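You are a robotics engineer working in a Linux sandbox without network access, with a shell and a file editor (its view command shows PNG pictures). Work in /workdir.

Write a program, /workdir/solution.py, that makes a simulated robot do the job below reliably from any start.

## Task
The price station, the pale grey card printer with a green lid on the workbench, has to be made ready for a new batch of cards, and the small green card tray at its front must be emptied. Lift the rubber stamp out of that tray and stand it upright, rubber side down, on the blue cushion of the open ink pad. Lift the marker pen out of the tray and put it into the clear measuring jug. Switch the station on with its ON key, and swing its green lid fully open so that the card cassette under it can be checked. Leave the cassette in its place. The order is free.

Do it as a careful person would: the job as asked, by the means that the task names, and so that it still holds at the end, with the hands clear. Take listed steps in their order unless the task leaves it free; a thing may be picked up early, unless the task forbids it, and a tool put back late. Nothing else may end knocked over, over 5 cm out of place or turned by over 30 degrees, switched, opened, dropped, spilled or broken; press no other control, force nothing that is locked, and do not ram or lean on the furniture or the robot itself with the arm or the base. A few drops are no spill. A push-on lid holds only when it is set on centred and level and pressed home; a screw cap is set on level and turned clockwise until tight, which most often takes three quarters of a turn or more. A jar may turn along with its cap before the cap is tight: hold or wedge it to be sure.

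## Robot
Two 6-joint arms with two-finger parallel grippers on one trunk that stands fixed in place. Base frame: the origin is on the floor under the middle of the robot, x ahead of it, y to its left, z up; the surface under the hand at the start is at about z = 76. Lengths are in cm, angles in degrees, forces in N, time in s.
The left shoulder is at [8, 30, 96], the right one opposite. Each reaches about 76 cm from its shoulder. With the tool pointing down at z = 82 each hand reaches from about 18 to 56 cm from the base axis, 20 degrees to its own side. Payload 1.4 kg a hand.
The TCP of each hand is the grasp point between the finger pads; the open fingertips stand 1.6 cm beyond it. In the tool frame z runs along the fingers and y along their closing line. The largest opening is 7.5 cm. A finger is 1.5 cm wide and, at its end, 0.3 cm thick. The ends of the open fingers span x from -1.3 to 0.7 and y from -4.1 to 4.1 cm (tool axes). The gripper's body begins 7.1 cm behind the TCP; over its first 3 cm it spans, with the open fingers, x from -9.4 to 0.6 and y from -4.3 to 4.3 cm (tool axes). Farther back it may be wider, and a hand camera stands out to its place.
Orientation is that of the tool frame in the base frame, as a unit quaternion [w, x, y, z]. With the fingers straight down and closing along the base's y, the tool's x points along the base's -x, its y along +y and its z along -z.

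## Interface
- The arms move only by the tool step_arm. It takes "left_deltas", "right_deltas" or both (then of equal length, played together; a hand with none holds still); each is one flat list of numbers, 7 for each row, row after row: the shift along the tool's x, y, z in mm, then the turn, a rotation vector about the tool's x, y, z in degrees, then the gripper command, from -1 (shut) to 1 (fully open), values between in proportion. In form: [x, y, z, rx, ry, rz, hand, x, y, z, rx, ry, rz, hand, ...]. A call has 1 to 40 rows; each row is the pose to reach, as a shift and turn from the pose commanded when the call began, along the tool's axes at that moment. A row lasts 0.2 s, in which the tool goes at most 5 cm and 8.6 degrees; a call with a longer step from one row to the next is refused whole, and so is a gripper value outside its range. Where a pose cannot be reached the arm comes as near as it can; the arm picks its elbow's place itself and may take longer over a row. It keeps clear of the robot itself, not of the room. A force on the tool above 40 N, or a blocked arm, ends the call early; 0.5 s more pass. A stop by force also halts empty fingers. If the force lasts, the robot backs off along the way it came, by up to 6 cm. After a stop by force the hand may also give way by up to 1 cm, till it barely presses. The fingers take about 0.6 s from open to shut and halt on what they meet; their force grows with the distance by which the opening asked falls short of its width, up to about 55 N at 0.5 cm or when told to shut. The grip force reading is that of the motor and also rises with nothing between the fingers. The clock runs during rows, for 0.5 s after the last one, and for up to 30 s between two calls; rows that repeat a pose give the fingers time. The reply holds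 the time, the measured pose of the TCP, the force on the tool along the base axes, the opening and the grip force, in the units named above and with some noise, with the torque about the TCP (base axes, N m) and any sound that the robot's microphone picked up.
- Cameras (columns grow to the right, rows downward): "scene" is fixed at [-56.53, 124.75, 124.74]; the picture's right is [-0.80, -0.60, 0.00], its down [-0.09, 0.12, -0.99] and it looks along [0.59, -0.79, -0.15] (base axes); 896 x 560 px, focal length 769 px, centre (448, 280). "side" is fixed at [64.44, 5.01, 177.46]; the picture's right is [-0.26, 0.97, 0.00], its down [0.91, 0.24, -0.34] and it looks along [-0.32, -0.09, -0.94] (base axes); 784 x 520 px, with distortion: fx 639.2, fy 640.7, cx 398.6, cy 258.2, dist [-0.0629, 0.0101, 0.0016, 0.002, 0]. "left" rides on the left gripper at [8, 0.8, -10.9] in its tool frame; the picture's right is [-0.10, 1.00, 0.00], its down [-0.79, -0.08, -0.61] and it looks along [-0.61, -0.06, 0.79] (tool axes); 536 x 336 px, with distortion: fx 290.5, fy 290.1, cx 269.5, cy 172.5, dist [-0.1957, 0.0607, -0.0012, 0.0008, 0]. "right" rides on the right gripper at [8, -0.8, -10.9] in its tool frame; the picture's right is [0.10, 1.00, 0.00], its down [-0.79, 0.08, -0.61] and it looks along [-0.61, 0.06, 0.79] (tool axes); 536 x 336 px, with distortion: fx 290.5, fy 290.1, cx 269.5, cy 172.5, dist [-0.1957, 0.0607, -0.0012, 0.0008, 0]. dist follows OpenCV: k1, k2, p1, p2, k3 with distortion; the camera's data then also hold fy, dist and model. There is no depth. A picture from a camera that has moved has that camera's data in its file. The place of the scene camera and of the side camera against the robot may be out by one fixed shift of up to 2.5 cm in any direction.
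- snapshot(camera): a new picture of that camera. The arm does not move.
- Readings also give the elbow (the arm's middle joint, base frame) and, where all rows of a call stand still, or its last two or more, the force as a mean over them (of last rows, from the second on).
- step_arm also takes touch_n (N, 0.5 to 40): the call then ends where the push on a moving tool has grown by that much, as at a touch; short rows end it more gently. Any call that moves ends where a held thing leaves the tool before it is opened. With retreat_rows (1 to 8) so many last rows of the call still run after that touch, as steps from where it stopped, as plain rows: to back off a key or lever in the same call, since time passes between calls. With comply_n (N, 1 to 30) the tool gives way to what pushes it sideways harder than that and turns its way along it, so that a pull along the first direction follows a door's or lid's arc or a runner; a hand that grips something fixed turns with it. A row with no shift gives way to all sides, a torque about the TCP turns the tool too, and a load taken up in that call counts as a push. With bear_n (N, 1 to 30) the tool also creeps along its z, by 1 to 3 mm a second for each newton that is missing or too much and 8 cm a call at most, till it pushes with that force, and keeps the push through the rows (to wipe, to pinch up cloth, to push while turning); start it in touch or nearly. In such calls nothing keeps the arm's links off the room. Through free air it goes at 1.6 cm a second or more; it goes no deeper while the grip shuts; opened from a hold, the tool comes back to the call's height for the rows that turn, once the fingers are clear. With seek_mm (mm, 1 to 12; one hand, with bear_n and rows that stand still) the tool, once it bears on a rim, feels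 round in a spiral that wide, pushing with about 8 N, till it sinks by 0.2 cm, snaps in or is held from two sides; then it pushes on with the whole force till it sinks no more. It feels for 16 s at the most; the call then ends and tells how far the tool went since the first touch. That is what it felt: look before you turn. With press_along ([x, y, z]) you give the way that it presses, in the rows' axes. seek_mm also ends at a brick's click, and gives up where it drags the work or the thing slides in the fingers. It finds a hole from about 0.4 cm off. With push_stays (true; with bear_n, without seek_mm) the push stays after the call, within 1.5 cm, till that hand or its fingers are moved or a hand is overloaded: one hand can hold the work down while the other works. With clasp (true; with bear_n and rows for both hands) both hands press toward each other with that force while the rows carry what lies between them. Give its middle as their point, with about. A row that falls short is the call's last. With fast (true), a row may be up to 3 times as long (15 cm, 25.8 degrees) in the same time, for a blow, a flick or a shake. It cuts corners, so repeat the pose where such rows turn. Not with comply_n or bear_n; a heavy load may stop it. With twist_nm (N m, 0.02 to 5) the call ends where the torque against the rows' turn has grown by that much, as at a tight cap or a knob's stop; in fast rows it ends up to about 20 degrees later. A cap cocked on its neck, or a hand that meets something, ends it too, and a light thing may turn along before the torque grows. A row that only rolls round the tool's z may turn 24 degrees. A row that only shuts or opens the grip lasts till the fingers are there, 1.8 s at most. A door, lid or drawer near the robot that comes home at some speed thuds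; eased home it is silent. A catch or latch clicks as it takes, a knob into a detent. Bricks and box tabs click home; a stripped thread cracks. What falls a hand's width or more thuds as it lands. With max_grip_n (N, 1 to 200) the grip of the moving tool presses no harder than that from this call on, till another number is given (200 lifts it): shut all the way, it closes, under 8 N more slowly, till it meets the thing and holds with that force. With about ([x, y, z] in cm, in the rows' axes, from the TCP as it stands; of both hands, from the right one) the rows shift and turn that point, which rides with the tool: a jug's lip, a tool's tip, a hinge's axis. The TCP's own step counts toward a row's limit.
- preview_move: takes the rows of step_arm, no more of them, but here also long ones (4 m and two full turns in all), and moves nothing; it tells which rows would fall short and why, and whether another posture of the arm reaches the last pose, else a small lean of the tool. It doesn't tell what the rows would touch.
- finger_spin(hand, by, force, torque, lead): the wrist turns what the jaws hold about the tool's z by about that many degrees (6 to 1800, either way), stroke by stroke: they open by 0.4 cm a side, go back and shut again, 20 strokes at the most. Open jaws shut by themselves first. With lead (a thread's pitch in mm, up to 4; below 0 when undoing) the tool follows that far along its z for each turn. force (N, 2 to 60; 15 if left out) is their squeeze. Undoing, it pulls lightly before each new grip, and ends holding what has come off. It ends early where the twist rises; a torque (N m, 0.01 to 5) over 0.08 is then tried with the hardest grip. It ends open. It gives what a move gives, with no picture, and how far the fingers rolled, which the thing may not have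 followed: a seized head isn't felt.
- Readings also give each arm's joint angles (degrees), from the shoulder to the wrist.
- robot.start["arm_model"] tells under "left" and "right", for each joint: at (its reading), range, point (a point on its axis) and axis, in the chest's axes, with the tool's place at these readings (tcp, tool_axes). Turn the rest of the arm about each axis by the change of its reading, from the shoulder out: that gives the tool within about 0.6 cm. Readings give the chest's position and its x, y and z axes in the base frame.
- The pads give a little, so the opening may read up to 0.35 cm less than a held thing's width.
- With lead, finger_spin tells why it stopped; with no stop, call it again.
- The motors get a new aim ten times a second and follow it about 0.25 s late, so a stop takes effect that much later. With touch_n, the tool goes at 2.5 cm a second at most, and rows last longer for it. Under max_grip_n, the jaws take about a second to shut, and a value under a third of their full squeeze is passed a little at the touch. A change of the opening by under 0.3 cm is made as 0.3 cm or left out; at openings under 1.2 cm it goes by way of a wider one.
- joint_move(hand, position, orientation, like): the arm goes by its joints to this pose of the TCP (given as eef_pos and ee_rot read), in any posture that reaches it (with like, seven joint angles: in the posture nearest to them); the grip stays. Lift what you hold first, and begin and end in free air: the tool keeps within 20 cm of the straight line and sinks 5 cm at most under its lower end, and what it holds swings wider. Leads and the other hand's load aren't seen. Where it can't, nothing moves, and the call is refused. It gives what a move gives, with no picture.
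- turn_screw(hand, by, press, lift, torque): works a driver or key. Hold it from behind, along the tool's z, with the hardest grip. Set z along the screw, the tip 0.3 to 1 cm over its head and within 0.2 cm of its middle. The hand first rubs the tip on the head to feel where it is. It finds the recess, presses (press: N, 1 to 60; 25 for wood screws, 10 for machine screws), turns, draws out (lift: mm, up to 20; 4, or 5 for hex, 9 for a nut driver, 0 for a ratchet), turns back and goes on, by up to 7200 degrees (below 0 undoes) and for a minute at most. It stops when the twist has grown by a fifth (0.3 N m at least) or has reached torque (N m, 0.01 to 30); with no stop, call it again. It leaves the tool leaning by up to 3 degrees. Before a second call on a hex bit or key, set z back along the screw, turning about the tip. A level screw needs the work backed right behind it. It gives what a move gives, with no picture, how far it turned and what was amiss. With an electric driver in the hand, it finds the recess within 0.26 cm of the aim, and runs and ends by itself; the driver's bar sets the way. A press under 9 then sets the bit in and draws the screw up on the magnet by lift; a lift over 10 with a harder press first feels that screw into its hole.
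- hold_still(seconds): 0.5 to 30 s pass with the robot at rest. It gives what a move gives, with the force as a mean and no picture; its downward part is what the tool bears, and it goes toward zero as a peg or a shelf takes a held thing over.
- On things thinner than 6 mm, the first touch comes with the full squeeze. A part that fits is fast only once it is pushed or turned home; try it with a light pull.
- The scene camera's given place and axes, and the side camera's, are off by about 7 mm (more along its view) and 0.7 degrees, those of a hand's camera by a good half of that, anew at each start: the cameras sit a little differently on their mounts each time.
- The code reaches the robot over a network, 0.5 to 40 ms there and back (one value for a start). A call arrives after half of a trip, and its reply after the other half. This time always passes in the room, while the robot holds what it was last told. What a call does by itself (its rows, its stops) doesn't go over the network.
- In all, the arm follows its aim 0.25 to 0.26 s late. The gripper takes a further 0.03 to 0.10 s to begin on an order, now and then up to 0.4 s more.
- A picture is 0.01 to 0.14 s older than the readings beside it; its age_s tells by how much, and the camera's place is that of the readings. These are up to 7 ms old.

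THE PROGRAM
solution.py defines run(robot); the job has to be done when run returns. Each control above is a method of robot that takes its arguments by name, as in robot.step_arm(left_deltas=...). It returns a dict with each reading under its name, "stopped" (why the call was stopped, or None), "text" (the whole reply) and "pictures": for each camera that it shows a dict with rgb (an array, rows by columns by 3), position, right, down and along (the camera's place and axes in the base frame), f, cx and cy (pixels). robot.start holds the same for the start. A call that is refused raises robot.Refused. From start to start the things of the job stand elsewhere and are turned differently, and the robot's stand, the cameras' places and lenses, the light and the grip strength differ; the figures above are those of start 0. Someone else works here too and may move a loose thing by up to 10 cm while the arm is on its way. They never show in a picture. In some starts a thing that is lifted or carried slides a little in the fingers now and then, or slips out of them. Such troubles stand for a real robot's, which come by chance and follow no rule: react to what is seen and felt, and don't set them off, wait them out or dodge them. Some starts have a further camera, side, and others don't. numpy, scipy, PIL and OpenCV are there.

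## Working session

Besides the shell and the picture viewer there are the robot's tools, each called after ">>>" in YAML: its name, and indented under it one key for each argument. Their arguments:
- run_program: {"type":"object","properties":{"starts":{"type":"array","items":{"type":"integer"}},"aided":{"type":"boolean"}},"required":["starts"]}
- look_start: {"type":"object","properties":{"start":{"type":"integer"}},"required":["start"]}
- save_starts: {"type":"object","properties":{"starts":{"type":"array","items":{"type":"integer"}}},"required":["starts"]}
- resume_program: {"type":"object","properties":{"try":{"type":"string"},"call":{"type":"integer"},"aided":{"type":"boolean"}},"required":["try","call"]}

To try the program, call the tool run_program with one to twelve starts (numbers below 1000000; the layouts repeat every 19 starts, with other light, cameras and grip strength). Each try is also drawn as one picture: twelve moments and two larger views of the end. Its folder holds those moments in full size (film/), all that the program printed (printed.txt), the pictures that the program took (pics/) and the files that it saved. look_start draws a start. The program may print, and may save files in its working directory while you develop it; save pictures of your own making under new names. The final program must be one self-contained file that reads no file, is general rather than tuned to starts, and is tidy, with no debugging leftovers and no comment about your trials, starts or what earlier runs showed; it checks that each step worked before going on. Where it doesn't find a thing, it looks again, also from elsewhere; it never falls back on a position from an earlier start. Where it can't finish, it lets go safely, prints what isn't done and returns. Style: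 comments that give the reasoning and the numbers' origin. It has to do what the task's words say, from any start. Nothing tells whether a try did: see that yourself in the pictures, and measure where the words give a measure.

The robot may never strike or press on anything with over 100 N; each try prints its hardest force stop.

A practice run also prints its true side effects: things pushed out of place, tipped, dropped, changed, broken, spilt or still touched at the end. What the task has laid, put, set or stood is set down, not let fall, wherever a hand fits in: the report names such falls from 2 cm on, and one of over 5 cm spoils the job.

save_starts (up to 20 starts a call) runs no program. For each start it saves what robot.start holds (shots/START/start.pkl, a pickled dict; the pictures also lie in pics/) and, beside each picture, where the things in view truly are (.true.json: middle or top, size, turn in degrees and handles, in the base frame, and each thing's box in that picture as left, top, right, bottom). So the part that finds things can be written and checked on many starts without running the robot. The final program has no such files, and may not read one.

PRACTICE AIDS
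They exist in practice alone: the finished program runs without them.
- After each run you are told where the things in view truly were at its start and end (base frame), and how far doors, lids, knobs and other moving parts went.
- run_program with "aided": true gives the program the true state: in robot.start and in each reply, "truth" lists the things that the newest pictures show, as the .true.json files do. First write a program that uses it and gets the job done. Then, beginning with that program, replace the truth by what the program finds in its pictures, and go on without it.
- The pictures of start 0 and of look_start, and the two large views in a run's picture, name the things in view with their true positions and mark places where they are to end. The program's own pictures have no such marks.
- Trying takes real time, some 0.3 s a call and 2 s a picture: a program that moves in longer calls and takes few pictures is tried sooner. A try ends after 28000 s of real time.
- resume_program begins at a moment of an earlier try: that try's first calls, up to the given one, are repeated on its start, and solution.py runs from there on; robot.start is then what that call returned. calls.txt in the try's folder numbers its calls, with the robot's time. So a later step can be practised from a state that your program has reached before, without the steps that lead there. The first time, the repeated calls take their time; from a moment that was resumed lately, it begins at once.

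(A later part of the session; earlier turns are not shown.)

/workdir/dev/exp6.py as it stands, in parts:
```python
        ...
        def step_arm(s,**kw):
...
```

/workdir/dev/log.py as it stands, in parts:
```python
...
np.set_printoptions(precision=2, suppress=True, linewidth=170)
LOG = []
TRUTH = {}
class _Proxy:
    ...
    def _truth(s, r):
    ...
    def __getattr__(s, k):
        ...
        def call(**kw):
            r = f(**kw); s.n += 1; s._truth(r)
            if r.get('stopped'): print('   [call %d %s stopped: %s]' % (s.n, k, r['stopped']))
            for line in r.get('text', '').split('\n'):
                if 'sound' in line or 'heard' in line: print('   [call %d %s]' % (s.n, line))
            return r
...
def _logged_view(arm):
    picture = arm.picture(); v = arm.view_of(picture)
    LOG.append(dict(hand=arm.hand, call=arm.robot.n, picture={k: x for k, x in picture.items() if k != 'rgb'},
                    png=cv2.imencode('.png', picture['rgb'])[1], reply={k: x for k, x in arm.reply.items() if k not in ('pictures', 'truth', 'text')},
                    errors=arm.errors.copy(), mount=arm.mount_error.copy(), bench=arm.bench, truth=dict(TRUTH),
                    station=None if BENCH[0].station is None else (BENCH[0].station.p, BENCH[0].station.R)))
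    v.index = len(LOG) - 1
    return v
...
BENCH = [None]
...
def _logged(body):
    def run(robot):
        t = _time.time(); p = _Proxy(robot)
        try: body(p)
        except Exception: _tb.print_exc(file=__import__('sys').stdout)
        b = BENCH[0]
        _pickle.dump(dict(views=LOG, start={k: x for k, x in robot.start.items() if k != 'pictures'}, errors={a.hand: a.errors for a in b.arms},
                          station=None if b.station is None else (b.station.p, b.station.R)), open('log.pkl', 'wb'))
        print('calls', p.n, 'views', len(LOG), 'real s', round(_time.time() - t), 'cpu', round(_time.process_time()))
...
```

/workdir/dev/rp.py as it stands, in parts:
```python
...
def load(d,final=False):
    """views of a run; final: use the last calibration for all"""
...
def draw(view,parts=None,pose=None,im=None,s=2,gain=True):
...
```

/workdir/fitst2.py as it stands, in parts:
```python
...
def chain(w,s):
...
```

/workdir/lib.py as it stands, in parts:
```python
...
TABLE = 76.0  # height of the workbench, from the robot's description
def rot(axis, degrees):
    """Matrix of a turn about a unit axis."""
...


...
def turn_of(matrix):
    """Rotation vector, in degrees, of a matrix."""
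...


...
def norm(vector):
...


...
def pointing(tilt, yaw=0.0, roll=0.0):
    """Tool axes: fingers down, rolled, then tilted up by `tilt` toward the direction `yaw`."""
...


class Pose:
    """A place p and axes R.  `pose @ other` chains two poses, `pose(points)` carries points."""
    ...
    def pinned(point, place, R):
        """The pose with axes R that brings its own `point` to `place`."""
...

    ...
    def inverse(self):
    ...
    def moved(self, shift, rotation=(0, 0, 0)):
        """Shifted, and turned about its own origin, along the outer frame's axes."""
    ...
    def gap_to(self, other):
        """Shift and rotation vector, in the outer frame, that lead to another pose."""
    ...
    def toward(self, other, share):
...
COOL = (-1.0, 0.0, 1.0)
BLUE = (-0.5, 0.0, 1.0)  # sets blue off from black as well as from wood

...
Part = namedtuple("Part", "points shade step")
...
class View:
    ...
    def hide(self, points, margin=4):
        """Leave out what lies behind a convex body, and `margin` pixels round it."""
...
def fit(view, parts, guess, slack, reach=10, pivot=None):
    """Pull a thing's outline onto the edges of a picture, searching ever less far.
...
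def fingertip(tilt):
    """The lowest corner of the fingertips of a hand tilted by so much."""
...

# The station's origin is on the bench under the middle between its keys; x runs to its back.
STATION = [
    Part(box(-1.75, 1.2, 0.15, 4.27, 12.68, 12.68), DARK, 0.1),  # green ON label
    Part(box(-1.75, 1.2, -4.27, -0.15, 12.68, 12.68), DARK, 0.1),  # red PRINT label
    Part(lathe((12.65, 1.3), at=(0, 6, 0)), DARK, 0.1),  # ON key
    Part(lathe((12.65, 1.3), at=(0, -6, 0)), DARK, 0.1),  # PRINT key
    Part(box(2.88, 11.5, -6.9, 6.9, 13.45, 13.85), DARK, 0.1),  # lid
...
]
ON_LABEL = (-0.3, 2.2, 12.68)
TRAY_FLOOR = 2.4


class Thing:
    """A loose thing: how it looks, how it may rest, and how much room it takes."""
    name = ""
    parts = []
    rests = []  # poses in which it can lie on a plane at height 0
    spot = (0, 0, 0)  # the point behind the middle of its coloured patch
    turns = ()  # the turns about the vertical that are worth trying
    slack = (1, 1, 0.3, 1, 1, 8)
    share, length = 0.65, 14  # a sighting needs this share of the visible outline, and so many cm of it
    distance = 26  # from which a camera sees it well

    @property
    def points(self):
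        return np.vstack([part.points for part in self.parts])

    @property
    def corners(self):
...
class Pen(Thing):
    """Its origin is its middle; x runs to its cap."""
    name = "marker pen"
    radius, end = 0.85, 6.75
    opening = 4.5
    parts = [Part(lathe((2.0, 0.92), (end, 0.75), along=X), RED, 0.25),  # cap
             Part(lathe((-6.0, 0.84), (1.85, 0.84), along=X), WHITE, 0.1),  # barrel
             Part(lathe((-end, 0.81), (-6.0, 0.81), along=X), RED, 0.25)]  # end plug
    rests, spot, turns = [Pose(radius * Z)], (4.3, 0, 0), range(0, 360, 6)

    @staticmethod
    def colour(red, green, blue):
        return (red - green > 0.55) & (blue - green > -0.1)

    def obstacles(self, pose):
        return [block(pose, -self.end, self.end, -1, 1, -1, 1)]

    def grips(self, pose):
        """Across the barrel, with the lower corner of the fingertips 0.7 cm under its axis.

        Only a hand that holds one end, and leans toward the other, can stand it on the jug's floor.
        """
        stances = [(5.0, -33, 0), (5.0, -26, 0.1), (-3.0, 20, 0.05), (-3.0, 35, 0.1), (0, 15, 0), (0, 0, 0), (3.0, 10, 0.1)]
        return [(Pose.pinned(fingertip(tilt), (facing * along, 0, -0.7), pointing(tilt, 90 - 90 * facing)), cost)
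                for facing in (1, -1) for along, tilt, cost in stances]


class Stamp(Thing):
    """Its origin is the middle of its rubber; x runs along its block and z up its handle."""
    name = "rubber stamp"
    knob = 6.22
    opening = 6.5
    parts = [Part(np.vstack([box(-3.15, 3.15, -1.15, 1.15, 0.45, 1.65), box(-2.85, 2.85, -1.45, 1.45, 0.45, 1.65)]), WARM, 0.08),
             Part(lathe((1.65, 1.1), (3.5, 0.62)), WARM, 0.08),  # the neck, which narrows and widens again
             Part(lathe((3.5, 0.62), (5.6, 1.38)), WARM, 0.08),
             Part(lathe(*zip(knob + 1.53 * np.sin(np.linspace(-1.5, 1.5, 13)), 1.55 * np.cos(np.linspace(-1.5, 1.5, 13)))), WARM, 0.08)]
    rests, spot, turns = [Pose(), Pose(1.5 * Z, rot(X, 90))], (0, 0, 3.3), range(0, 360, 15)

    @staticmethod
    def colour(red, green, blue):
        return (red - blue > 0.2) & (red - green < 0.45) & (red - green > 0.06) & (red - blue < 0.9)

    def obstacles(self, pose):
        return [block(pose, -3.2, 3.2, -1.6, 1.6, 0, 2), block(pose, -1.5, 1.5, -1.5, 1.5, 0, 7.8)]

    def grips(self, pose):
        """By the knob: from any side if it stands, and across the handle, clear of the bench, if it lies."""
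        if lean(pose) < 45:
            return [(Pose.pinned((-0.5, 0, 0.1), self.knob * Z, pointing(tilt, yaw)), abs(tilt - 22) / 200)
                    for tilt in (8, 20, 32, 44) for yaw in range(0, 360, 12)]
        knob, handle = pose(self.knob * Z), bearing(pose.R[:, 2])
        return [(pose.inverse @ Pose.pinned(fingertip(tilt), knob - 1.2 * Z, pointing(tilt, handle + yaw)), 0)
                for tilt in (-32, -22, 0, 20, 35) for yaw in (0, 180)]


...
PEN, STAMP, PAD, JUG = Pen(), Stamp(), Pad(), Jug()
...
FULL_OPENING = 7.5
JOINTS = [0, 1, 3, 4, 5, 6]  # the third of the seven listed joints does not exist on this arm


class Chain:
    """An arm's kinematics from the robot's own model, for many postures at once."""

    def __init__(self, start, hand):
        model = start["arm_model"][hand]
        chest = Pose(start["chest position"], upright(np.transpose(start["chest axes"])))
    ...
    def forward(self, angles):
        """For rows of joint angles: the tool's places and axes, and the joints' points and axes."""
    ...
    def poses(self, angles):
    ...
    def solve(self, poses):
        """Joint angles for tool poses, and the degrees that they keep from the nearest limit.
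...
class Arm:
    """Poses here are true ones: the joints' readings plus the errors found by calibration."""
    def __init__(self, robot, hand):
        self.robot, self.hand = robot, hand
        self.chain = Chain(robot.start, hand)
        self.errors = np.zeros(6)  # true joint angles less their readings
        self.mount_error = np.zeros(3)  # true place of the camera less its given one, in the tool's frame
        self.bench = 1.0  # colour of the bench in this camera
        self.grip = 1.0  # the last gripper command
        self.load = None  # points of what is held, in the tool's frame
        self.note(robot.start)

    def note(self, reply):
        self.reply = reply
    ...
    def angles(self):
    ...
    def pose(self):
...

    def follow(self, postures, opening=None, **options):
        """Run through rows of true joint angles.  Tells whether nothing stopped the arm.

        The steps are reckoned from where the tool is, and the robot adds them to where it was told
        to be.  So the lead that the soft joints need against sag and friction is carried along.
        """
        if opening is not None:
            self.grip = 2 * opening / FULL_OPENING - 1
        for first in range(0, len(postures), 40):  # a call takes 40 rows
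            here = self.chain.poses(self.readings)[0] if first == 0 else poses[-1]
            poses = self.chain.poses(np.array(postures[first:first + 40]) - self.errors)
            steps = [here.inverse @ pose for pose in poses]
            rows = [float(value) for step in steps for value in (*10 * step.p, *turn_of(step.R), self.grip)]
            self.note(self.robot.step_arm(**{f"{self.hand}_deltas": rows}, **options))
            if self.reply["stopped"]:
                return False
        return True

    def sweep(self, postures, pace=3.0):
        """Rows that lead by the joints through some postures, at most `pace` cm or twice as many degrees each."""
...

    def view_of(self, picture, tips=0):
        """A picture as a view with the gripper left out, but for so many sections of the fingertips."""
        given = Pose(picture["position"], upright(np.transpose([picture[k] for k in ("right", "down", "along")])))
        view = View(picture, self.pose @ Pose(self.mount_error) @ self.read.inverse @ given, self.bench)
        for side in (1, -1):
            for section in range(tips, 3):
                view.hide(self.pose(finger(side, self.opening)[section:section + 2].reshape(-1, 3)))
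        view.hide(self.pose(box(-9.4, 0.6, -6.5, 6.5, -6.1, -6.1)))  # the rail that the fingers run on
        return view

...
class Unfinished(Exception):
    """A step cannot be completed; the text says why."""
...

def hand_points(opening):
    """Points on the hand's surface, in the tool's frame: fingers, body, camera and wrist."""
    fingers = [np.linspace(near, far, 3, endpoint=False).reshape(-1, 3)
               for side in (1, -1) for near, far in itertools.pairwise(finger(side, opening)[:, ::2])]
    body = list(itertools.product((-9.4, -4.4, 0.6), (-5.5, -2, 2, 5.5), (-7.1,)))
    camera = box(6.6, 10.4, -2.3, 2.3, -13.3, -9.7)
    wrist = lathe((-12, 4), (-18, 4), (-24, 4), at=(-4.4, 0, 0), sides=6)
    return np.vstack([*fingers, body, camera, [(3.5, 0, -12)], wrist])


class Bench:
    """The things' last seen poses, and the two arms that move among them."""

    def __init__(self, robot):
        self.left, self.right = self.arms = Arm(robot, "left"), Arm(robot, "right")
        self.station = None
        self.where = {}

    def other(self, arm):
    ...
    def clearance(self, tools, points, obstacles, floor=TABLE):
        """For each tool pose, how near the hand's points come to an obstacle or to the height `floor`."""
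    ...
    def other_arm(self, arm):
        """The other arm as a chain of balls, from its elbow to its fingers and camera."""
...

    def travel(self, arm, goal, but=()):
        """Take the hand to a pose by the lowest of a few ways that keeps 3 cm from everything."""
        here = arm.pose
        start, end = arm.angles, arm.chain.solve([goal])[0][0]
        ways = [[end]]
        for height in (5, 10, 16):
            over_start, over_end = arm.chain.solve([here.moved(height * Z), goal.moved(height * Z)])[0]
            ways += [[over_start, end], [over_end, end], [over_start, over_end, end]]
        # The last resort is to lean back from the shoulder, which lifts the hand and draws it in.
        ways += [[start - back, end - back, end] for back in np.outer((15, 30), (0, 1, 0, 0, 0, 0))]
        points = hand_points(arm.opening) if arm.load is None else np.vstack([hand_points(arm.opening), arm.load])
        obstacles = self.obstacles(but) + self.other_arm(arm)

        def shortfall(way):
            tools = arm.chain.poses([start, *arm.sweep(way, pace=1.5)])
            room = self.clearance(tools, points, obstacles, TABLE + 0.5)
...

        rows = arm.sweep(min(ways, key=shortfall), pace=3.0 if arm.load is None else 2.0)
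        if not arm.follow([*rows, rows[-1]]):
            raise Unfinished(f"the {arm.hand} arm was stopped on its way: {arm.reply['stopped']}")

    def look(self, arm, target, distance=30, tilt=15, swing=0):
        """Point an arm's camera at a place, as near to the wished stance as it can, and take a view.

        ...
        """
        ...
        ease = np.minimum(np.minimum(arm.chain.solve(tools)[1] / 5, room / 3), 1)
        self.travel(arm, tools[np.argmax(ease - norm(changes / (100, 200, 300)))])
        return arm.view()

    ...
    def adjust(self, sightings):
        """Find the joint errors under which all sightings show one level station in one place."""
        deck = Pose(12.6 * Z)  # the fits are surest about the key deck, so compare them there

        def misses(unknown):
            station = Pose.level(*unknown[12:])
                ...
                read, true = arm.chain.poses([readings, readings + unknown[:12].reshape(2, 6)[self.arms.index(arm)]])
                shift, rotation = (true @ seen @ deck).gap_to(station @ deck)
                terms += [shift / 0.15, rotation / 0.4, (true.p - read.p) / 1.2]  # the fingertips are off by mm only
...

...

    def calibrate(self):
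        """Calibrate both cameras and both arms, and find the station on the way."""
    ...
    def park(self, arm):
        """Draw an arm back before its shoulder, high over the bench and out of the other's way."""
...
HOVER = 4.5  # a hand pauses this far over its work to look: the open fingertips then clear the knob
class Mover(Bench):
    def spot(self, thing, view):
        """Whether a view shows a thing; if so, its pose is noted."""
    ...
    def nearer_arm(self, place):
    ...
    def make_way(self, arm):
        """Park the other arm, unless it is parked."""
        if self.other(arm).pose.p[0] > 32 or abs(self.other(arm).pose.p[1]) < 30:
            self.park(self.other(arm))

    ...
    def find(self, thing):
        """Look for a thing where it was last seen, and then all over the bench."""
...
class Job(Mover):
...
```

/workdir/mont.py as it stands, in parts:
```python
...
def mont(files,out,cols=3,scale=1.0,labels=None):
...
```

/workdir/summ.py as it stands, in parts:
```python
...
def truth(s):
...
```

```bash
cd /workdir
python3 - <<'E'
import re
p='src/20_vision.py'; s=open(p).read()
s=s.replace('''BLUE = (-0.5''','''TEAL = (-1.0, 0.5, 0.5)
BLUE = (-0.5''')
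open(p,'w').write(s)

p='src/25_shapes.py'; s=open(p).read()
s=s.replace('''ON_LABEL = (-0.3, 2.2, 12.68)
TRAY_FLOOR = 2.4
''','''DECK = Pose(12.6 * Z)
ON_LABEL, ON_KEY = (-0.3, 2.2, 12.68), np.array([0, 6, 12.65])
TRAY_FLOOR = 2.4
LID = [Part(STATION[4].points, TEAL, 0.15)]
HINGE, TAB, TAB_WIDTH, LID_STOP = np.array([11.6, 0, 13.7]), np.array([2.0, 0, 14.35]), 4.3, 92


def lid(angle):
    """The pose of the lid in the station's frame."""
    return Pose.pinned(HINGE, HINGE, rot(Y, angle))
''')
s=s.replace('''    opening = 4.5
''','''    width, opening = 2 * radius, 4.5
''').replace('''    opening = 6.5
''','''    width, opening = 3.1, 6.5
''')
open(p,'w').write(s)

p='src/30_arm.py'; s=open(p).read()
s=s.replace('''JOINTS = [0, 1, 3, 4, 5, 6]  # the third of the seven listed joints does not exist on this arm
''','''JOINTS = [0, 1, 3, 4, 5, 6]  # the third of the seven listed joints does not exist on this arm
STIFFNESS = np.array([8000, 8000, 8000, 1000, 1000, 1000])  # N cm per radian: the force read against the joints' lag
Load = namedtuple("Load", "thing grip home")  # what a hand holds, the tool's pose in its frame, and where it lay


class Mishap(Exception):
    """Something is not as it was last seen, so the step has to look again and start over."""
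''')
a=s.index('    def follow('); b=s.index('    def view_of(')
s=s[:a]+'''    def sweep(self, postures, pace, origin):
        """Rows that lead by the joints through some postures, at most `pace` cm or twice as many degrees each."""
        rows = [origin]
        for posture in postures:
            p, R = self.chain.forward(np.linspace(rows[-1], posture, 11))[:2]
            longest = max(norm(np.diff(p, axis=0)).max(), norm(turn_of(R[1:] @ R[:-1].transpose(0, 2, 1))).max() / 2)
            rows += list(np.linspace(rows[-1], posture, int(10 * longest / pace) + 2)[1:])
        return rows

    def follow(self, postures, pace=1.0, onward=False, **options):
        """Run through postures, given as true joint angles.

        The steps are reckoned from where the tool is, and the robot adds them to where it was told
        to be.  So the lead that the soft joints need against sag and friction is carried along.
        With `onward` they are reckoned from the last call's end, which gives up a lead put on by it.
        """
        rows = self.sweep([*postures, postures[-1]], pace, self.aim if onward else self.angles)
        self.aim, poses = rows[-1], self.chain.poses(rows - self.errors)
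        for first in range(0, len(poses) - 1, 40):  # a call takes 40 rows
            steps = [poses[first].inverse @ pose for pose in poses[first + 1:first + 41]]
            deltas = [float(value) for step in steps for value in (*10 * step.p, *turn_of(step.R), self.grip)]
            self.note(self.robot.step_arm(**{f"{self.hand}_deltas": deltas}, **options))
            if self.reply["stopped"]:
                raise Mishap(f"the {self.hand} arm was stopped: {self.reply['stopped']}")

    def slide(self, goal, pace=1.0):
        """Move the tool along a straight line."""
        here = self.pose
        shift, rotation = here.gap_to(goal)
        count = int(max(norm(shift), norm(rotation) / 2) / pace) + 1
        self.follow(self.chain.solve([here.toward(goal, (i + 1) / count) for i in range(count)])[0], 1.5 * pace)

    def settle(self, goal, within=0.15):
        """Slide to a pose and take up what friction leaves of the way."""
        for _ in range(5):
            self.slide(goal)
            shift, rotation = self.pose.gap_to(goal)
            if norm(shift) < within and norm(rotation) < 10 * within:
                break

    def strained(self, force):
        """The posture to ask for so that the tool, held where it is, pushes with a force."""
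        p, _, points, axes = self.chain.forward(self.angles[None])
        return self.angles + np.degrees(np.cross(axes[0], p - points[0]) @ force / STIFFNESS)

    def set_opening(self, opening, force=25):
        self.grip = 2 * opening / FULL_OPENING - 1
        self.follow([self.angles], max_grip_n=force)

    def holds(self, width):
        """Whether something of this width is between the fingers; the pads give by 0.35 cm."""
        return -0.7 < self.opening - width < 0.5

    @property
    def points(self):
        """Points on the hand and on its load, in the tool's frame."""
        held = [self.load.grip.inverse(self.load.thing.corners)] if self.load else []
        return np.vstack([hand_points(self.opening), *held])

'''+s[b:]
s=s.replace('''        self.load = None  # points of what is held, in the tool's frame
        self.note(robot.start)
''','''        self.load = None
        self.note(robot.start)
        self.aim = self.angles
''')
open(p,'w').write(s)

p='src/40_world.py'; s=open(p).read()
a=s.index('def hand_points('); b=s.index('class Bench:')
hp=s[a:b]; s=s[:a]+s[b:]
t=open('src/25_shapes.py').read()
t=t.replace("# The station's origin",hp+"# The station's origin"); open('src/25_shapes.py','w').write(t)
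s=s.replace('''    def travel(self, arm, goal, but=()):''','''    def travel(self, arm, goal):''')
s=s.replace('''        points = hand_points(arm.opening) if arm.load is None else np.vstack([hand_points(arm.opening), arm.load])
        obstacles = self.obstacles(but) + self.other_arm(arm)
''','''        points, obstacles = arm.points, self.obstacles() + self.other_arm(arm)
''')
s=s.replace("arm.chain.poses([start, *arm.sweep(way, pace=1.5)])","arm.chain.poses(arm.sweep(way, 1.5, start))")
s=s.replace('''        rows = arm.sweep(min(ways, key=shortfall), pace=3.0 if arm.load is None else 2.0)
        if not arm.follow([*rows, rows[-1]]):
            raise Unfinished(f"the {arm.hand} arm was stopped on its way: {arm.reply['stopped']}")
''','''        arm.follow(min(ways, key=shortfall), pace=2.0 if arm.load else 3.0)

    def view(self, arm):
        """A view from an arm's camera, less what the other hand and the hands' loads hide."""
        view = arm.view()
        view.hide(self.other(arm).pose(hand_points(self.other(arm).opening)))
        for holder in self.arms:
            for part in holder.load.thing.parts if holder.load else ():
                view.hide((holder.pose @ holder.load.grip.inverse)(part.points), margin=8)
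        return view
''')
s=s.replace('''        points = hand_points(arm.opening) if arm.load is None else np.vstack([hand_points(arm.opening), arm.load])
        room = self.clearance(tools, points,''','''        room = self.clearance(tools, arm.points,''')
s=s.replace('''(100, 200, 300)))])
        return arm.view()''','''(100, 200, 300)))])
        return self.view(arm)''')
s=s.replace('''        deck = Pose(12.6 * Z)  # the fits are surest about the key deck, so compare them there

''','''
''').replace("(true @ seen @ deck).gap_to(station @ deck)","(true @ seen @ DECK).gap_to(station @ DECK)  # the fits are surest about the deck")
s=s.replace('''one level station in one place."""

''','''one level station in one place."""
''')
open(p,'w').write(s)

p='src/50_job.py'; s=open(p).read()
s=s.replace('''        """Park the other arm, unless it is parked."""
        if self.other(arm).pose.p[0] > 32 or abs(self.other(arm).pose.p[1]) < 30:
            self.park(self.other(arm))''','''        """Park the other arm, unless it is parked or would carry a load beyond the bench's edge."""
        other = self.other(arm)
        if not other.load and (other.pose.p[0] > 32 or abs(other.pose.p[1]) < 30 or other.pose.p[2] < TABLE + 24):
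            self.park(other)''')
s=s.rstrip('\n')+'''

    def take(self, thing, arm, grip):
        """Look at a thing from just above its grip, close the fingers on it and lift it."""
        self.make_way(arm)
        arm.set_opening(thing.opening)
        planned = self.where[thing] @ grip
        self.travel(arm, planned.moved(HOVER * Z))
        if not self.spot(thing, self.view(arm)):
            raise Mishap(f"the {thing.name} is not under the hand")
        grip = min((other @ grip for other in thing.twins), key=lambda grip: norm((self.where[thing] @ grip).gap_to(planned)[1]))
        tool = self.where[thing] @ grip
        shift, rotation = planned.gap_to(tool)
        if norm(shift) > 2 or norm(rotation) > 12:
            raise Mishap(f"the {thing.name} has moved")
        arm.settle(tool.moved(2 * Z), within=0.4)
        arm.settle(tool)
        arm.set_opening(0)
        if not arm.holds(thing.width):
            arm.set_opening(thing.opening)
            arm.slide(tool.moved(HOVER * Z))
            raise Mishap(f"the fingers missed the {thing.name}")
        arm.load = Load(thing, grip, self.where.pop(thing))
        arm.slide(tool.moved(HOVER * Z))

    def check_load(self, arm):
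        """See how the load sits in the fingers now: it may have slid, or turned about their closing line."""
        thing, grip, home = arm.load
        view, tool = arm.view(), arm.pose
        if not arm.holds(thing.width):
            raise Mishap(f"the {thing.name} has left the fingers")
        fits = [fit(view, thing.parts, tool @ Pose(R=rot(Y, turned)) @ grip.inverse, (0.7, 0.15, 0.7, 2, 8, 2), 16, tool)
                for turned in (0, -15, 15, -30, 30)]
        seen = max(fits, key=lambda seen: seen.share ** 2 * seen.length)
        print("   load", thing.name, round(seen.share, 2), round(seen.length), (grip.inverse).gap_to(tool.inverse @ seen.pose), arm.opening)
        if seen.share > 0.5:
            arm.load = Load(thing, seen.pose.inverse @ tool, home)

    def watch(self, arm, target):
        """See where the target is just now: from the hand over it, or else from the other hand."""
        place = self.where[target](target.spot)
        if not self.spot(target, self.view(arm)) and not self.spot(target, self.look(self.other(arm), place, target.distance + 4)):
            self.find(target)

    def put(self, arm, goals, target=None):
        """Carry the load over the best of goals(), see that all is still as thought, and set it down."""
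        def best_goal():
            options = goals()
            worths = self.worths(arm, arm.load.thing, [arm.load.grip], options)[0]
            return options[worths.argmax()]

        goal = best_goal()
        for _ in range(4):
            self.travel(arm, goal.over @ arm.load.grip)
            self.check_load(arm)
            if target:
                self.watch(arm, target)
            goal = best_goal()
            if norm(arm.pose.p - (goal.over @ arm.load.grip).p) < 3:
                return self.lower(arm, goal)
        raise Mishap(f"the {arm.load.thing.name} cannot be brought over its place")

    def lower(self, arm, goal):
        """The arm gives 2 N per cm, so going 0.7 cm too deep sets a thing down for sure and does no harm."""
        thing, grip, _ = arm.load
        over, final = goal.over @ grip, goal.final @ grip
        arm.settle(over, within=0.4)
        arm.settle(final.moved(Z), within=0.2)
        arm.slide(final.moved(-0.7 * Z), pace=0.5)
        print("   lowered", arm.pose.gap_to(final))
        arm.set_opening(thing.opening)
        arm.load, self.where[thing] = None, goal.final
        arm.slide(final.moved(2 * Z))
        arm.slide(over.moved(2 * Z))
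'''
open(p,'w').write(s)

p='src/25_shapes.py'; s=open(p).read()
s=s.replace('''    slack = (1, 1, 0.3, 1, 1, 8)
''','''    twins = [Pose()]  # the turns after which it looks the same
    slack = (1, 1, 0.3, 1, 1, 8)
''')
s=s.replace('''(0, 0, 3.3), range(0, 360, 15)
''','''(0, 0, 3.3), range(0, 360, 15)
    twins = [Pose(), Pose(R=rot(Z, 180))]
''')
open(p,'w').write(s)

p='src/60_steps.py'; s=open(p).read()
s=s.rstrip('\n')+'''

    def station_in(self, view, parts=STATION):
        """The station's pose in a close view, which is free of what is left of the arm's errors."""
        seen = fit(view, parts, self.station, (0.7, 0.7, 0.7, 1, 1, 1.5), pivot=self.station @ DECK)
        print("   station", round(seen.share, 2), round(seen.length), (self.station @ DECK).gap_to(seen.pose @ DECK))
        if seen.share < 0.6:
            raise Mishap("the price station does not look as it did")
        return seen.pose

    def easiest(self, arm, ways):
        """The first of some ways (tool poses in the station's frame) with room in the joints and round the hand."""
        def ease(way):
            tools = [self.station @ tool for tool in way]
            things = [obstacle for thing, pose in self.where.items() for obstacle in thing.obstacles(pose)]
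            return min(arm.chain.solve(tools)[1].min() / 15, self.clearance(tools, hand_points(6.5), things).min() / 2, 1)
        return max(ways, key=ease)

    def switch_on(self):
        arm = self.nearer_arm(self.station.p)
        self.make_way(arm)
        keys = [Pose.pinned(fingertip(tilt), ON_KEY, pointing(tilt, yaw)) for tilt in (25, 35, 45) for yaw in (10, 25, -10)]
        key, over = self.easiest(arm, [(key, key.moved(3 * Z)) for key in keys])
        arm.set_opening(0)
        self.travel(arm, self.station @ over)
        for force in (12,):
            station = self.station_in(self.view(arm))
            arm.settle(station @ key.moved(0.7 * Z))
            arm.slide(station @ key, pace=0.3)
            pressing = arm.strained(-force * Z)
            arm.follow([pressing, pressing, arm.angles, *arm.chain.solve([station @ over])[0]])
            self.view(arm)

    def lid_angle(self, view, station):
        """How far the lid stands open in a view."""
        hinge = station @ Pose(HINGE)
        fits = [fit(view, LID, station @ lid(angle), (0.2, 0.2, 0.2, 0.3, 6, 0.3), pivot=hinge) for angle in range(0, 97, 8)]
        seen = max(fits, key=lambda seen: seen.share ** 2 * seen.length)
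        print("   lid", round(seen.share, 2), round(seen.length), turn_of(station.R.T @ seen.pose.R))
        return turn_of(station.R.T @ seen.pose.R)[1]

    def swing_lid(self, arm, start):
        """Pinch the tab by its sides, so that it can turn between the pads, and lead it round the hinge."""
        def pinch(angle, tilts):
            return Pose.pinned((-0.1, 0, 1.0), lid(angle)(TAB), pointing(np.interp(angle, (0, LID_STOP), tilts)))

        def reached():
            tab = station.inverse(arm.pose((-0.1, 0, 1.0))) - HINGE
            return np.degrees(np.arctan2(tab[2], -tab[0]) - np.arctan2((TAB - HINGE)[2], (HINGE - TAB)[0]))

        def arc(first, last):
            return arm.chain.solve([station @ pinch(angle, tilts) for angle in [*np.arange(first, last, 4), last]])[0]

        choices = [(first, last) for last in (50, 60, 70) for first in (25, 35, 45)]
        ways = [[pinch(angle, tilts) for angle in (0, 30, 60, LID_STOP + 5)] for tilts in choices]
        tilts = choices[ways.index(self.easiest(arm, ways))]
        print("   tilts", tilts)
        tool = pinch(start, tilts)
        arm.set_opening(6.5)
        self.travel(arm, self.station @ tool.moved(2.5 * Z))
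        station = self.station_in(self.view(arm), STATION[:4] + STATION[5:] if start > 3 else STATION)
        arm.settle(station @ tool)
        arm.set_opening(0, force=200)
        if arm.holds(TAB_WIDTH):
            pulls = [arm.strained(force * station.R @ lid(start).R @ Z) for force in range(6, 38, 3)]
            for pull in pulls:
                arm.follow([pull], onward=True)
                print("   pull", round(reached(), 1), arm.reply[f"{arm.hand}_ft_force"])
                if reached() > start + 8:
                    break
            arm.follow(arc(reached(), LID_STOP), onward=True)
            for beyond in (5, 10, 15, 20):
                print("   swung", round(reached(), 1), arm.reply[f"{arm.hand}_ft_force"], arm.opening)
                before = reached()
                arm.follow(arc(LID_STOP + beyond, LID_STOP + beyond), onward=True)
                if reached() > LID_STOP - 4 and reached() - before < 1.5:
                    break
            print("   swung", round(reached(), 1), arm.reply[f"{arm.hand}_ft_force"], arm.opening)
            self.view(arm)
            arm.follow([arm.angles], onward=True)
        arm.set_opening(6.5)
        arm.slide(arm.pose.moved(station.R @ (-3, 0, 2)))
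        arm.slide(arm.pose.moved(station.R @ (-4, 0, 0)))
'''
open(p,'w').write(s)

p='dev/log.py'; s=open(p).read()
s=s.replace('''            r = f(**kw); s.n += 1; s._truth(r)
''','''            r = f(**kw); s.n += 1; s._truth(r)
            if k != 'snapshot': CALLS.append((s.n, k, {a: b for a, b in kw.items()}, {a: b for a, b in r.items() if a not in ('pictures', 'truth')}))
''').replace("LOG = []","LOG = []; CALLS = []").replace("dict(views=LOG,","dict(views=LOG, calls=CALLS,")
s=s.replace('''truth=dict(TRUTH),''','''truth=dict(TRUTH), where={t.name: (p.p, p.R) for t, p in BENCH[0].where.items()},
                    loads={a.hand: (a.load.thing.name, a.load.grip.p, a.load.grip.R) for a in BENCH[0].arms if a.load},''')
open(p,'w').write(s)
E
cat > dev/exp7.py <<'E'
def body(robot):
    b=Job(robot); b.calibrate()
    K=np.r_[np.array(TRUTH['price station lid']['centre'][:2])-[6.8,0],76]
    print('station',b.station.p-K,b.station.yaw)
    def err(t):
        T=TRUTH; M=b.station@Pose(-K); w=b.where[t]
        if t is PAD: p=M(T['pad']['top'])
        if t is JUG: j=T['measuring jug']; p=M(np.r_[j['centre'][:2],76]-1.35*rot(Z,j['yaw'])@X)
        if t is PEN: p=M(T['marker pen']['centre'])
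        if t is STAMP: p=M(T['rubber stamp']['centre'])-3.9*Z
        print('  found',t.name,w.p,round(w.yaw),'err',w.p-p)
    b.where[STAMP]=b.station@Pose((-6.2,-2.5,2.4)); b.where[PEN]=b.station@Pose((-9.2,3.2,3.3))
    for t in (STAMP,PEN,JUG,PAD): b.find(t); err(t)
    b.find(JUG); err(JUG)
    for thing,target,goals in ((PEN,JUG,b.pen_goals),(STAMP,PAD,b.stamp_goals)):
        for i in range(3):
            plan=b.plan(thing,goals()); print('plan',thing.name,round(plan.worth,2),plan.arm.hand,plan.grip.p,plan.goals and (plan.goals[0].final.p,plan.goals[0].final.yaw))
            b.take(thing,plan.arm,plan.grip)
            if plan.goals:
                b.put(plan.arm,lambda:plan.goals); b.find(thing); err(thing)
            else:
                b.put(plan.arm,goals,target); err(target); b.view(b.other(plan.arm)); b.look(plan.arm,b.where[target].p+4*Z,24,0); b.look(plan.arm,b.where[target].p+4*Z,30,20); break
        if thing is PEN: del b.where[PEN]
    b.switch_on()
    b.swing_lid(b.right,0)
    for a in [(30,25,0),(28,20,-30),(28,20,30)]:
        v=b.look(b.right,b.station((8,0,17)),*a); b.lid_angle(v,b.station_in(v,STATION[:4]+STATION[6:]))
    b.park(b.right)
run=_logged(body)
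E
./build.sh dev/log.py dev/exp7.py; python3 -m pyflakes lib.py 2>/dev/null | head
```

```text
(no output)
```

>>> run_program:
  starts: [0]
  aided: true

```text
start 0: the program ran to its end; ended at 282 s after 193 calls; force stops 0; side effects: none; picture: runs/009_start0/film.png
truly, at the start (base frame, cm): rubber stamp middle [49.0, -14.5, 82.3], turned 0.0 degrees; pad top [30.2, 5.0, 77.4], turned 30.0 degrees; marker pen middle [46.0, -8.8, 79.3], turned 0.0 degrees; measuring jug middle [53.5, 13.9, 83.2], turned -77.0 degrees; price station power key middle [55.2, -6.0, 88.6], slid to -0.0 (shut 0.0, open 0.2); price station lid middle [62.0, -12.0, 89.7], turned to -0.0 degrees (shut 0.0, open 92.0); price station print key middle [55.2, -18.0, 88.6], slid to -0.0 (shut 0.0, open 0.2); sponge middle [52.0, 43.0, 77.6]; middle workbench drawer middle [43.2, 37.0, 63.8], slid to 0.0 (shut 0.0, open 47.5); ink pad middle [28.4, 8.1, 76.8], turned 30.0 degrees; price station middle [59.3, -11.9, 85.2], turned -90.0 degrees; returns card middle [55.0, 55.0, 76.0], turned -5.0 degrees; right workbench drawer middle [43.2, -3.5, 63.8], slid to 0.0 (shut 0.0, open 47.5); price station plug middle [77.8, -27.5, 84.8], turned -90.0 degrees; price station cord middle [75.7, -23.1, 77.5]; kitchen scale tare button middle [50.4, 65.5, 77.9], slid to -0.0 (shut 0.0, open 0.2)
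truly, at the end (base frame, cm): rubber stamp middle [29.6, 5.0, 81.3], turned 30.0 degrees; pad top [30.2, 5.0, 77.4], turned 30.0 degrees; marker pen middle [53.8, 24.5, 81.8], turned -138.0 degrees; measuring jug middle [53.8, 23.0, 83.2], turned -74.0 degrees; price station power key middle [56.5, -6.3, 88.6], slid to -0.0 (shut 0.0, open 0.2); price station lid middle [68.3, -11.8, 94.5], turned to 89.6 degrees (shut 0.0, open 92.0); price station print key middle [57.0, -18.3, 88.6], slid to -0.0 (shut 0.0, open 0.2); card cassette middle [64.5, -12.0, 87.5], turned -87.0 degrees; price station middle [60.8, -12.1, 85.2], turned -87.0 degrees; price station plug middle [77.8, -27.5, 84.8], turned -90.0 degrees; sponge middle [52.0, 43.0, 77.6]; ink pad middle [28.4, 8.1, 76.8], turned 30.0 degrees; price station cord middle [76.6, -22.8, 77.5]; middle workbench drawer middle [43.2, 37.0, 63.8], slid to 0.0 (shut 0.0, open 47.5); right workbench drawer middle [43.2, -3.5, 63.8], slid to 0.0 (shut 0.0, open 47.5); returns card middle [55.0, 55.0, 76.0], turned -5.0 degrees
truly, parts that move: price station power key slides from 0 (shut) to 2 (open) mm: -0 at the start, -0 to 0.6 on the way, -0 at the end; price station lid turns from 0 (shut) to 92 (open) degrees: -0 at the start, -0 to 89.7 on the way, 89.6 at the end; price station print key slides from 0 (shut) to 2 (open) mm: -0 at the start, -0 to -0 on the way, -0 at the end; middle workbench drawer slides from 0 (shut) to 475 (open) mm: 0 at the start, 0 to 0 on the way, 0 at the end; right workbench drawer slides from 0 (shut) to 475 (open) mm: 0 at the start, 0 to 0 on the way, 0 at the end; kitchen scale tare button slides from 0 (shut) to 2 (open) mm: -0 at the start, -0 to -0 on the way, -0 at the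 end
0.07  0.47 -0.22]
  found marker pen [45.54 -8.55 79.29] 0 err [-0.06  0.36  0.05]
  found measuring jug [52.71 14.99 75.87] 0 err [-0.3  -0.05 -0.07]
  found ink pad [29.36  5.05 77.65] 30 err [-0.57  0.02  0.31]
  found measuring jug [52.74 15.05 75.97] 0 err [-0.27  0.02  0.03]
plan marker pen 0.68 right [-2.94  0.    1.03] (array([40.  , -3.  , 76.85]), np.float64(36.0))
   load marker pen 0.83 15 (array([-0.13,  0.  , -0.47]), array([-0.04, -0.16, -0.35])) 1.59
   lowered (array([-0.02,  0.03, -0.45]), array([ 0.08, -0.01, -0.04]))
  found marker pen [40.57 -3.37 76.88] 36 err [0.02 0.2  0.14]
plan marker pen 0.71 left [-5.45  0.    0.91] None
   load marker pen 0.8 16 (array([-0.18,  0.01, -0.12]), array([-0.12, -4.41, -0.29])) 1.59
   load marker pen 0.91 18 (array([ 0.02, -0.06,  0.01]), array([ 0.72, -2.97, -0.71])) 1.59
   lowered (array([-0.07, -0.02,  0.32]), array([ 0.09,  0.24, -0.03]))
  found measuring jug [53.2  24.43 76.24] 0 err [-0.13  0.31  0.3 ]
plan rubber stamp 0.95 right [0.47 0.1  6.04] None
   load rubber stamp 0.75 19 (array([-0.09, -0.04, -0.16]), array([0.77, 0.73, 0.85])) 3.03
   lowered (array([-0.11, -0.28,  0.32]), array([-0.47,  0.23, -0.14]))
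  found ink pad [29.35  4.92 77.75] 30 err [-0.58 -0.11  0.41]
   station 0.95 103 (array([ 0.08, -0.05,  0.26]), array([ 0.19, -0.1 ,  0.12]))
   [call 161 heard: click]
   [call 164 heard: click]
   [call 165 heard: click]
   tilts (25, 60)
   station 1.0 98 (array([ 0.06, -0.09,  0.29]), array([ 0.05, -0.14, -0.02]))
   pull 1.6 [8.3, 4.6, -2.2]
   pull 2.2 [2.3, 2.6, -7.3]
   pull 2.7 [8.4, 4.4, -6.6]
   pull 3.1 [-3.8, -0.6, -13.2]
   pull 39.7 [-4.5, -1.2, -10.7]
   swung 68.9 [-9.4, -0.8, 3.1] 4.33
   swung 79.5 [-11.1, -2.3, 1.1] 4.37
   swung 88.7 [-11.6, -2.5, 0.5] 4.33
   swung 95.3 [-12.4, -2.8, -0.2] 4.33
   swung 101.7 [-12.4, -2.4, 0.1] 4.37
   station 0.34 10 (array([-0.08, -0.39,  0.09]), array([ 0.14, -0.03,  0.12]))
Traceback (most recent call last):
  File "solution.py", line 1223, in run
    try: body(p)
         ~~~~^^^
  File "solution.py", line 1256, in body
    v=b.look(b.right,b.station((8,0,17)),*a); b.lid_angle(v,b.station_in(v,STATION[:4]+STATION[6:]))
                                                            ~~~~~~~~~~~~^^^^^^^^^^^^^^^^^^^^^^^^^^^
  File "solution.py", line 1107, in station_in
    raise Mishap("the price station does not look as it did")
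<run_path>.Mishap: the price station does not look as it did
calls 193 views 39 real s 302 cpu 19
```

View /workdir/runs/009_start0/film.png

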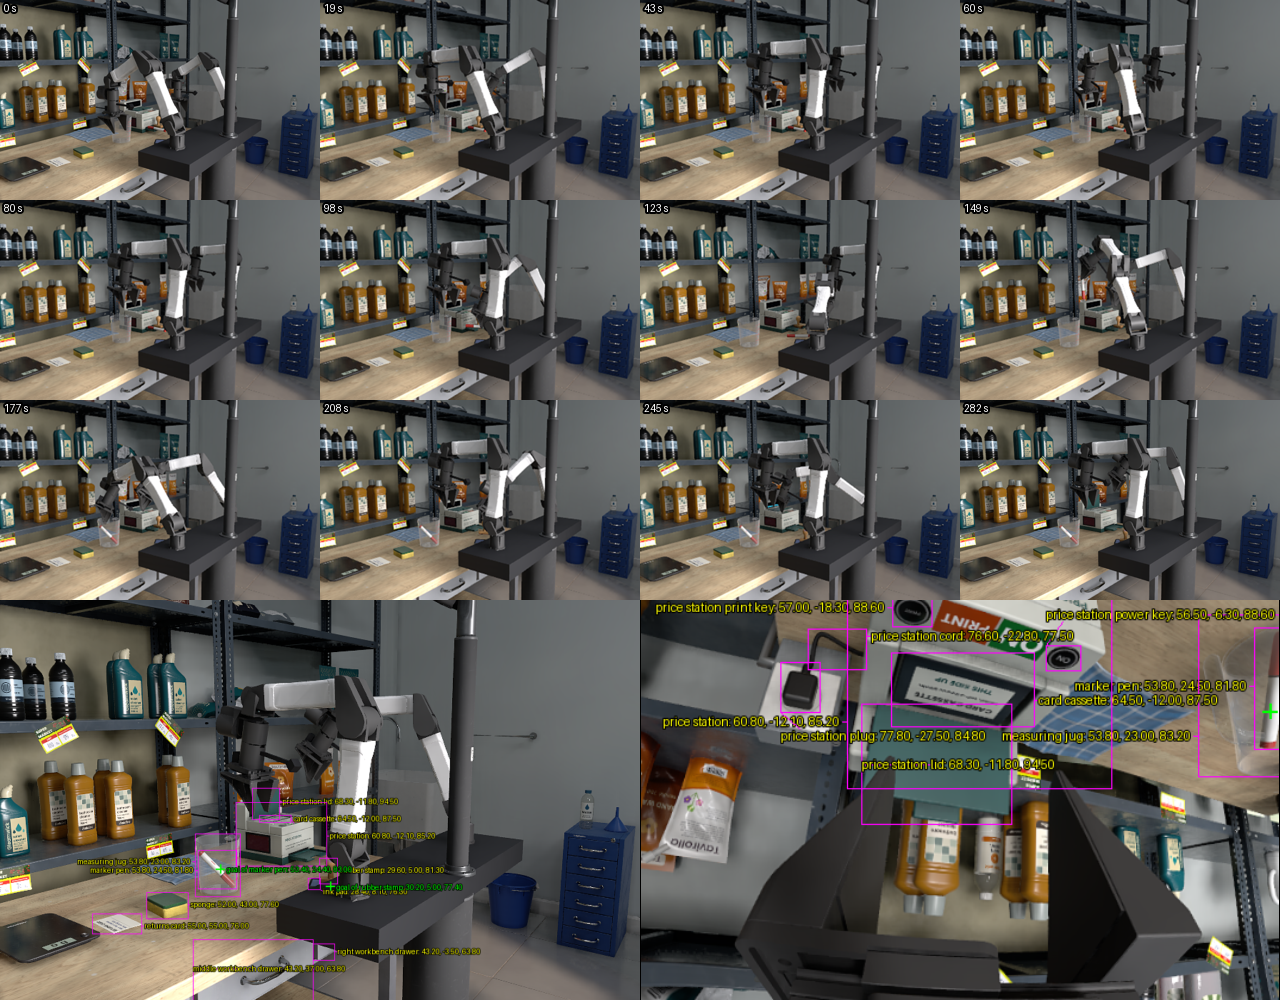

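```bash
cd /workdir
cd dev; python3 - <<'E'
from rp import *
b,V=load('009_start0')
mont([draw(v,s=1)[::-1,::-1].copy() for v in V[15:]],'/workdir/v/a.png',5,0.75,labels=[f'{i+15} {v.hand} c{v.call}' for i,v in enumerate(V[15:])])
for i,v in enumerate(V): print(i,v.call,v.hand,v.truth['measuring jug']['centre'],v.truth['price station']['centre'])
E
```

```text
0 12 right [53.5, 13.9, 83.2] [59.3, -11.9, 85.2]
1 15 right [53.5, 13.9, 83.2] [59.3, -11.9, 85.2]
2 18 right [53.5, 13.9, 83.2] [59.3, -11.9, 85.2]
3 25 left [53.5, 13.9, 83.2] [59.3, -11.9, 85.2]
4 28 left [53.5, 13.9, 83.2] [59.3, -11.9, 85.2]
5 31 left [53.5, 13.9, 83.2] [59.3, -11.9, 85.2]
6 35 right [53.5, 13.9, 83.2] [59.3, -11.9, 85.2]
7 38 right [53.5, 13.9, 83.2] [59.3, -11.9, 85.2]
8 42 left [53.5, 13.9, 83.2] [59.3, -11.9, 85.2]
9 45 left [53.5, 13.9, 83.2] [59.3, -11.9, 85.2]
10 48 left [53.5, 13.9, 83.2] [59.3, -11.9, 85.2]
11 51 left [53.5, 13.9, 83.2] [59.3, -11.9, 85.2]
12 55 right [53.5, 13.9, 83.2] [59.3, -11.9, 85.2]
13 59 left [53.5, 13.9, 83.2] [59.3, -11.9, 85.2]
14 64 right [53.5, 13.9, 83.2] [59.3, -11.9, 85.2]
15 71 right [53.5, 13.9, 83.2] [59.3, -11.9, 85.2]
16 80 right [53.5, 13.9, 83.2] [59.3, -11.9, 85.2]
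17 85 left [53.8, 23.0, 83.2] [59.3, -11.9, 85.2]
18 94 left [53.8, 23.0, 83.2] [59.3, -11.9, 85.2]
19 96 left [53.8, 23.0, 83.2] [59.3, -11.9, 85.2]
20 99 right [53.8, 23.0, 83.2] [59.3, -11.9, 85.2]
21 102 left [53.8, 23.0, 83.2] [59.3, -11.9, 85.2]
22 104 left [53.8, 23.0, 83.2] [59.3, -11.9, 85.2]
23 107 right [53.8, 23.0, 83.2] [59.3, -11.9, 85.2]
24 117 right [53.8, 23.0, 83.2] [59.3, -11.9, 85.2]
25 120 left [53.8, 23.0, 83.2] [59.3, -11.9, 85.2]
26 123 left [53.8, 23.0, 83.2] [59.3, -11.9, 85.2]
27 128 right [53.8, 23.0, 83.2] [59.3, -11.9, 85.2]
28 135 right [53.8, 23.0, 83.2] [59.3, -11.9, 85.2]
29 137 right [53.8, 23.0, 83.2] [59.3, -11.9, 85.2]
30 140 left [53.8, 23.0, 83.2] [59.3, -11.9, 85.2]
31 149 left [53.8, 23.0, 83.2] [59.3, -11.9, 85.2]
32 152 right [53.8, 23.0, 83.2] [59.3, -11.9, 85.2]
33 155 right [53.8, 23.0, 83.2] [59.3, -11.9, 85.2]
34 160 right [53.8, 23.0, 83.2] [59.3, -11.9, 85.2]
35 167 right [53.8, 23.0, 83.2] [59.3, -11.9, 85.2]
36 171 right [53.8, 23.0, 83.2] [59.3, -11.9, 85.2]
37 186 right [53.8, 23.0, 83.2] [60.8, -12.1, 85.2]
38 193 right [53.8, 23.0, 83.2] [60.8, -12.1, 85.2]
```

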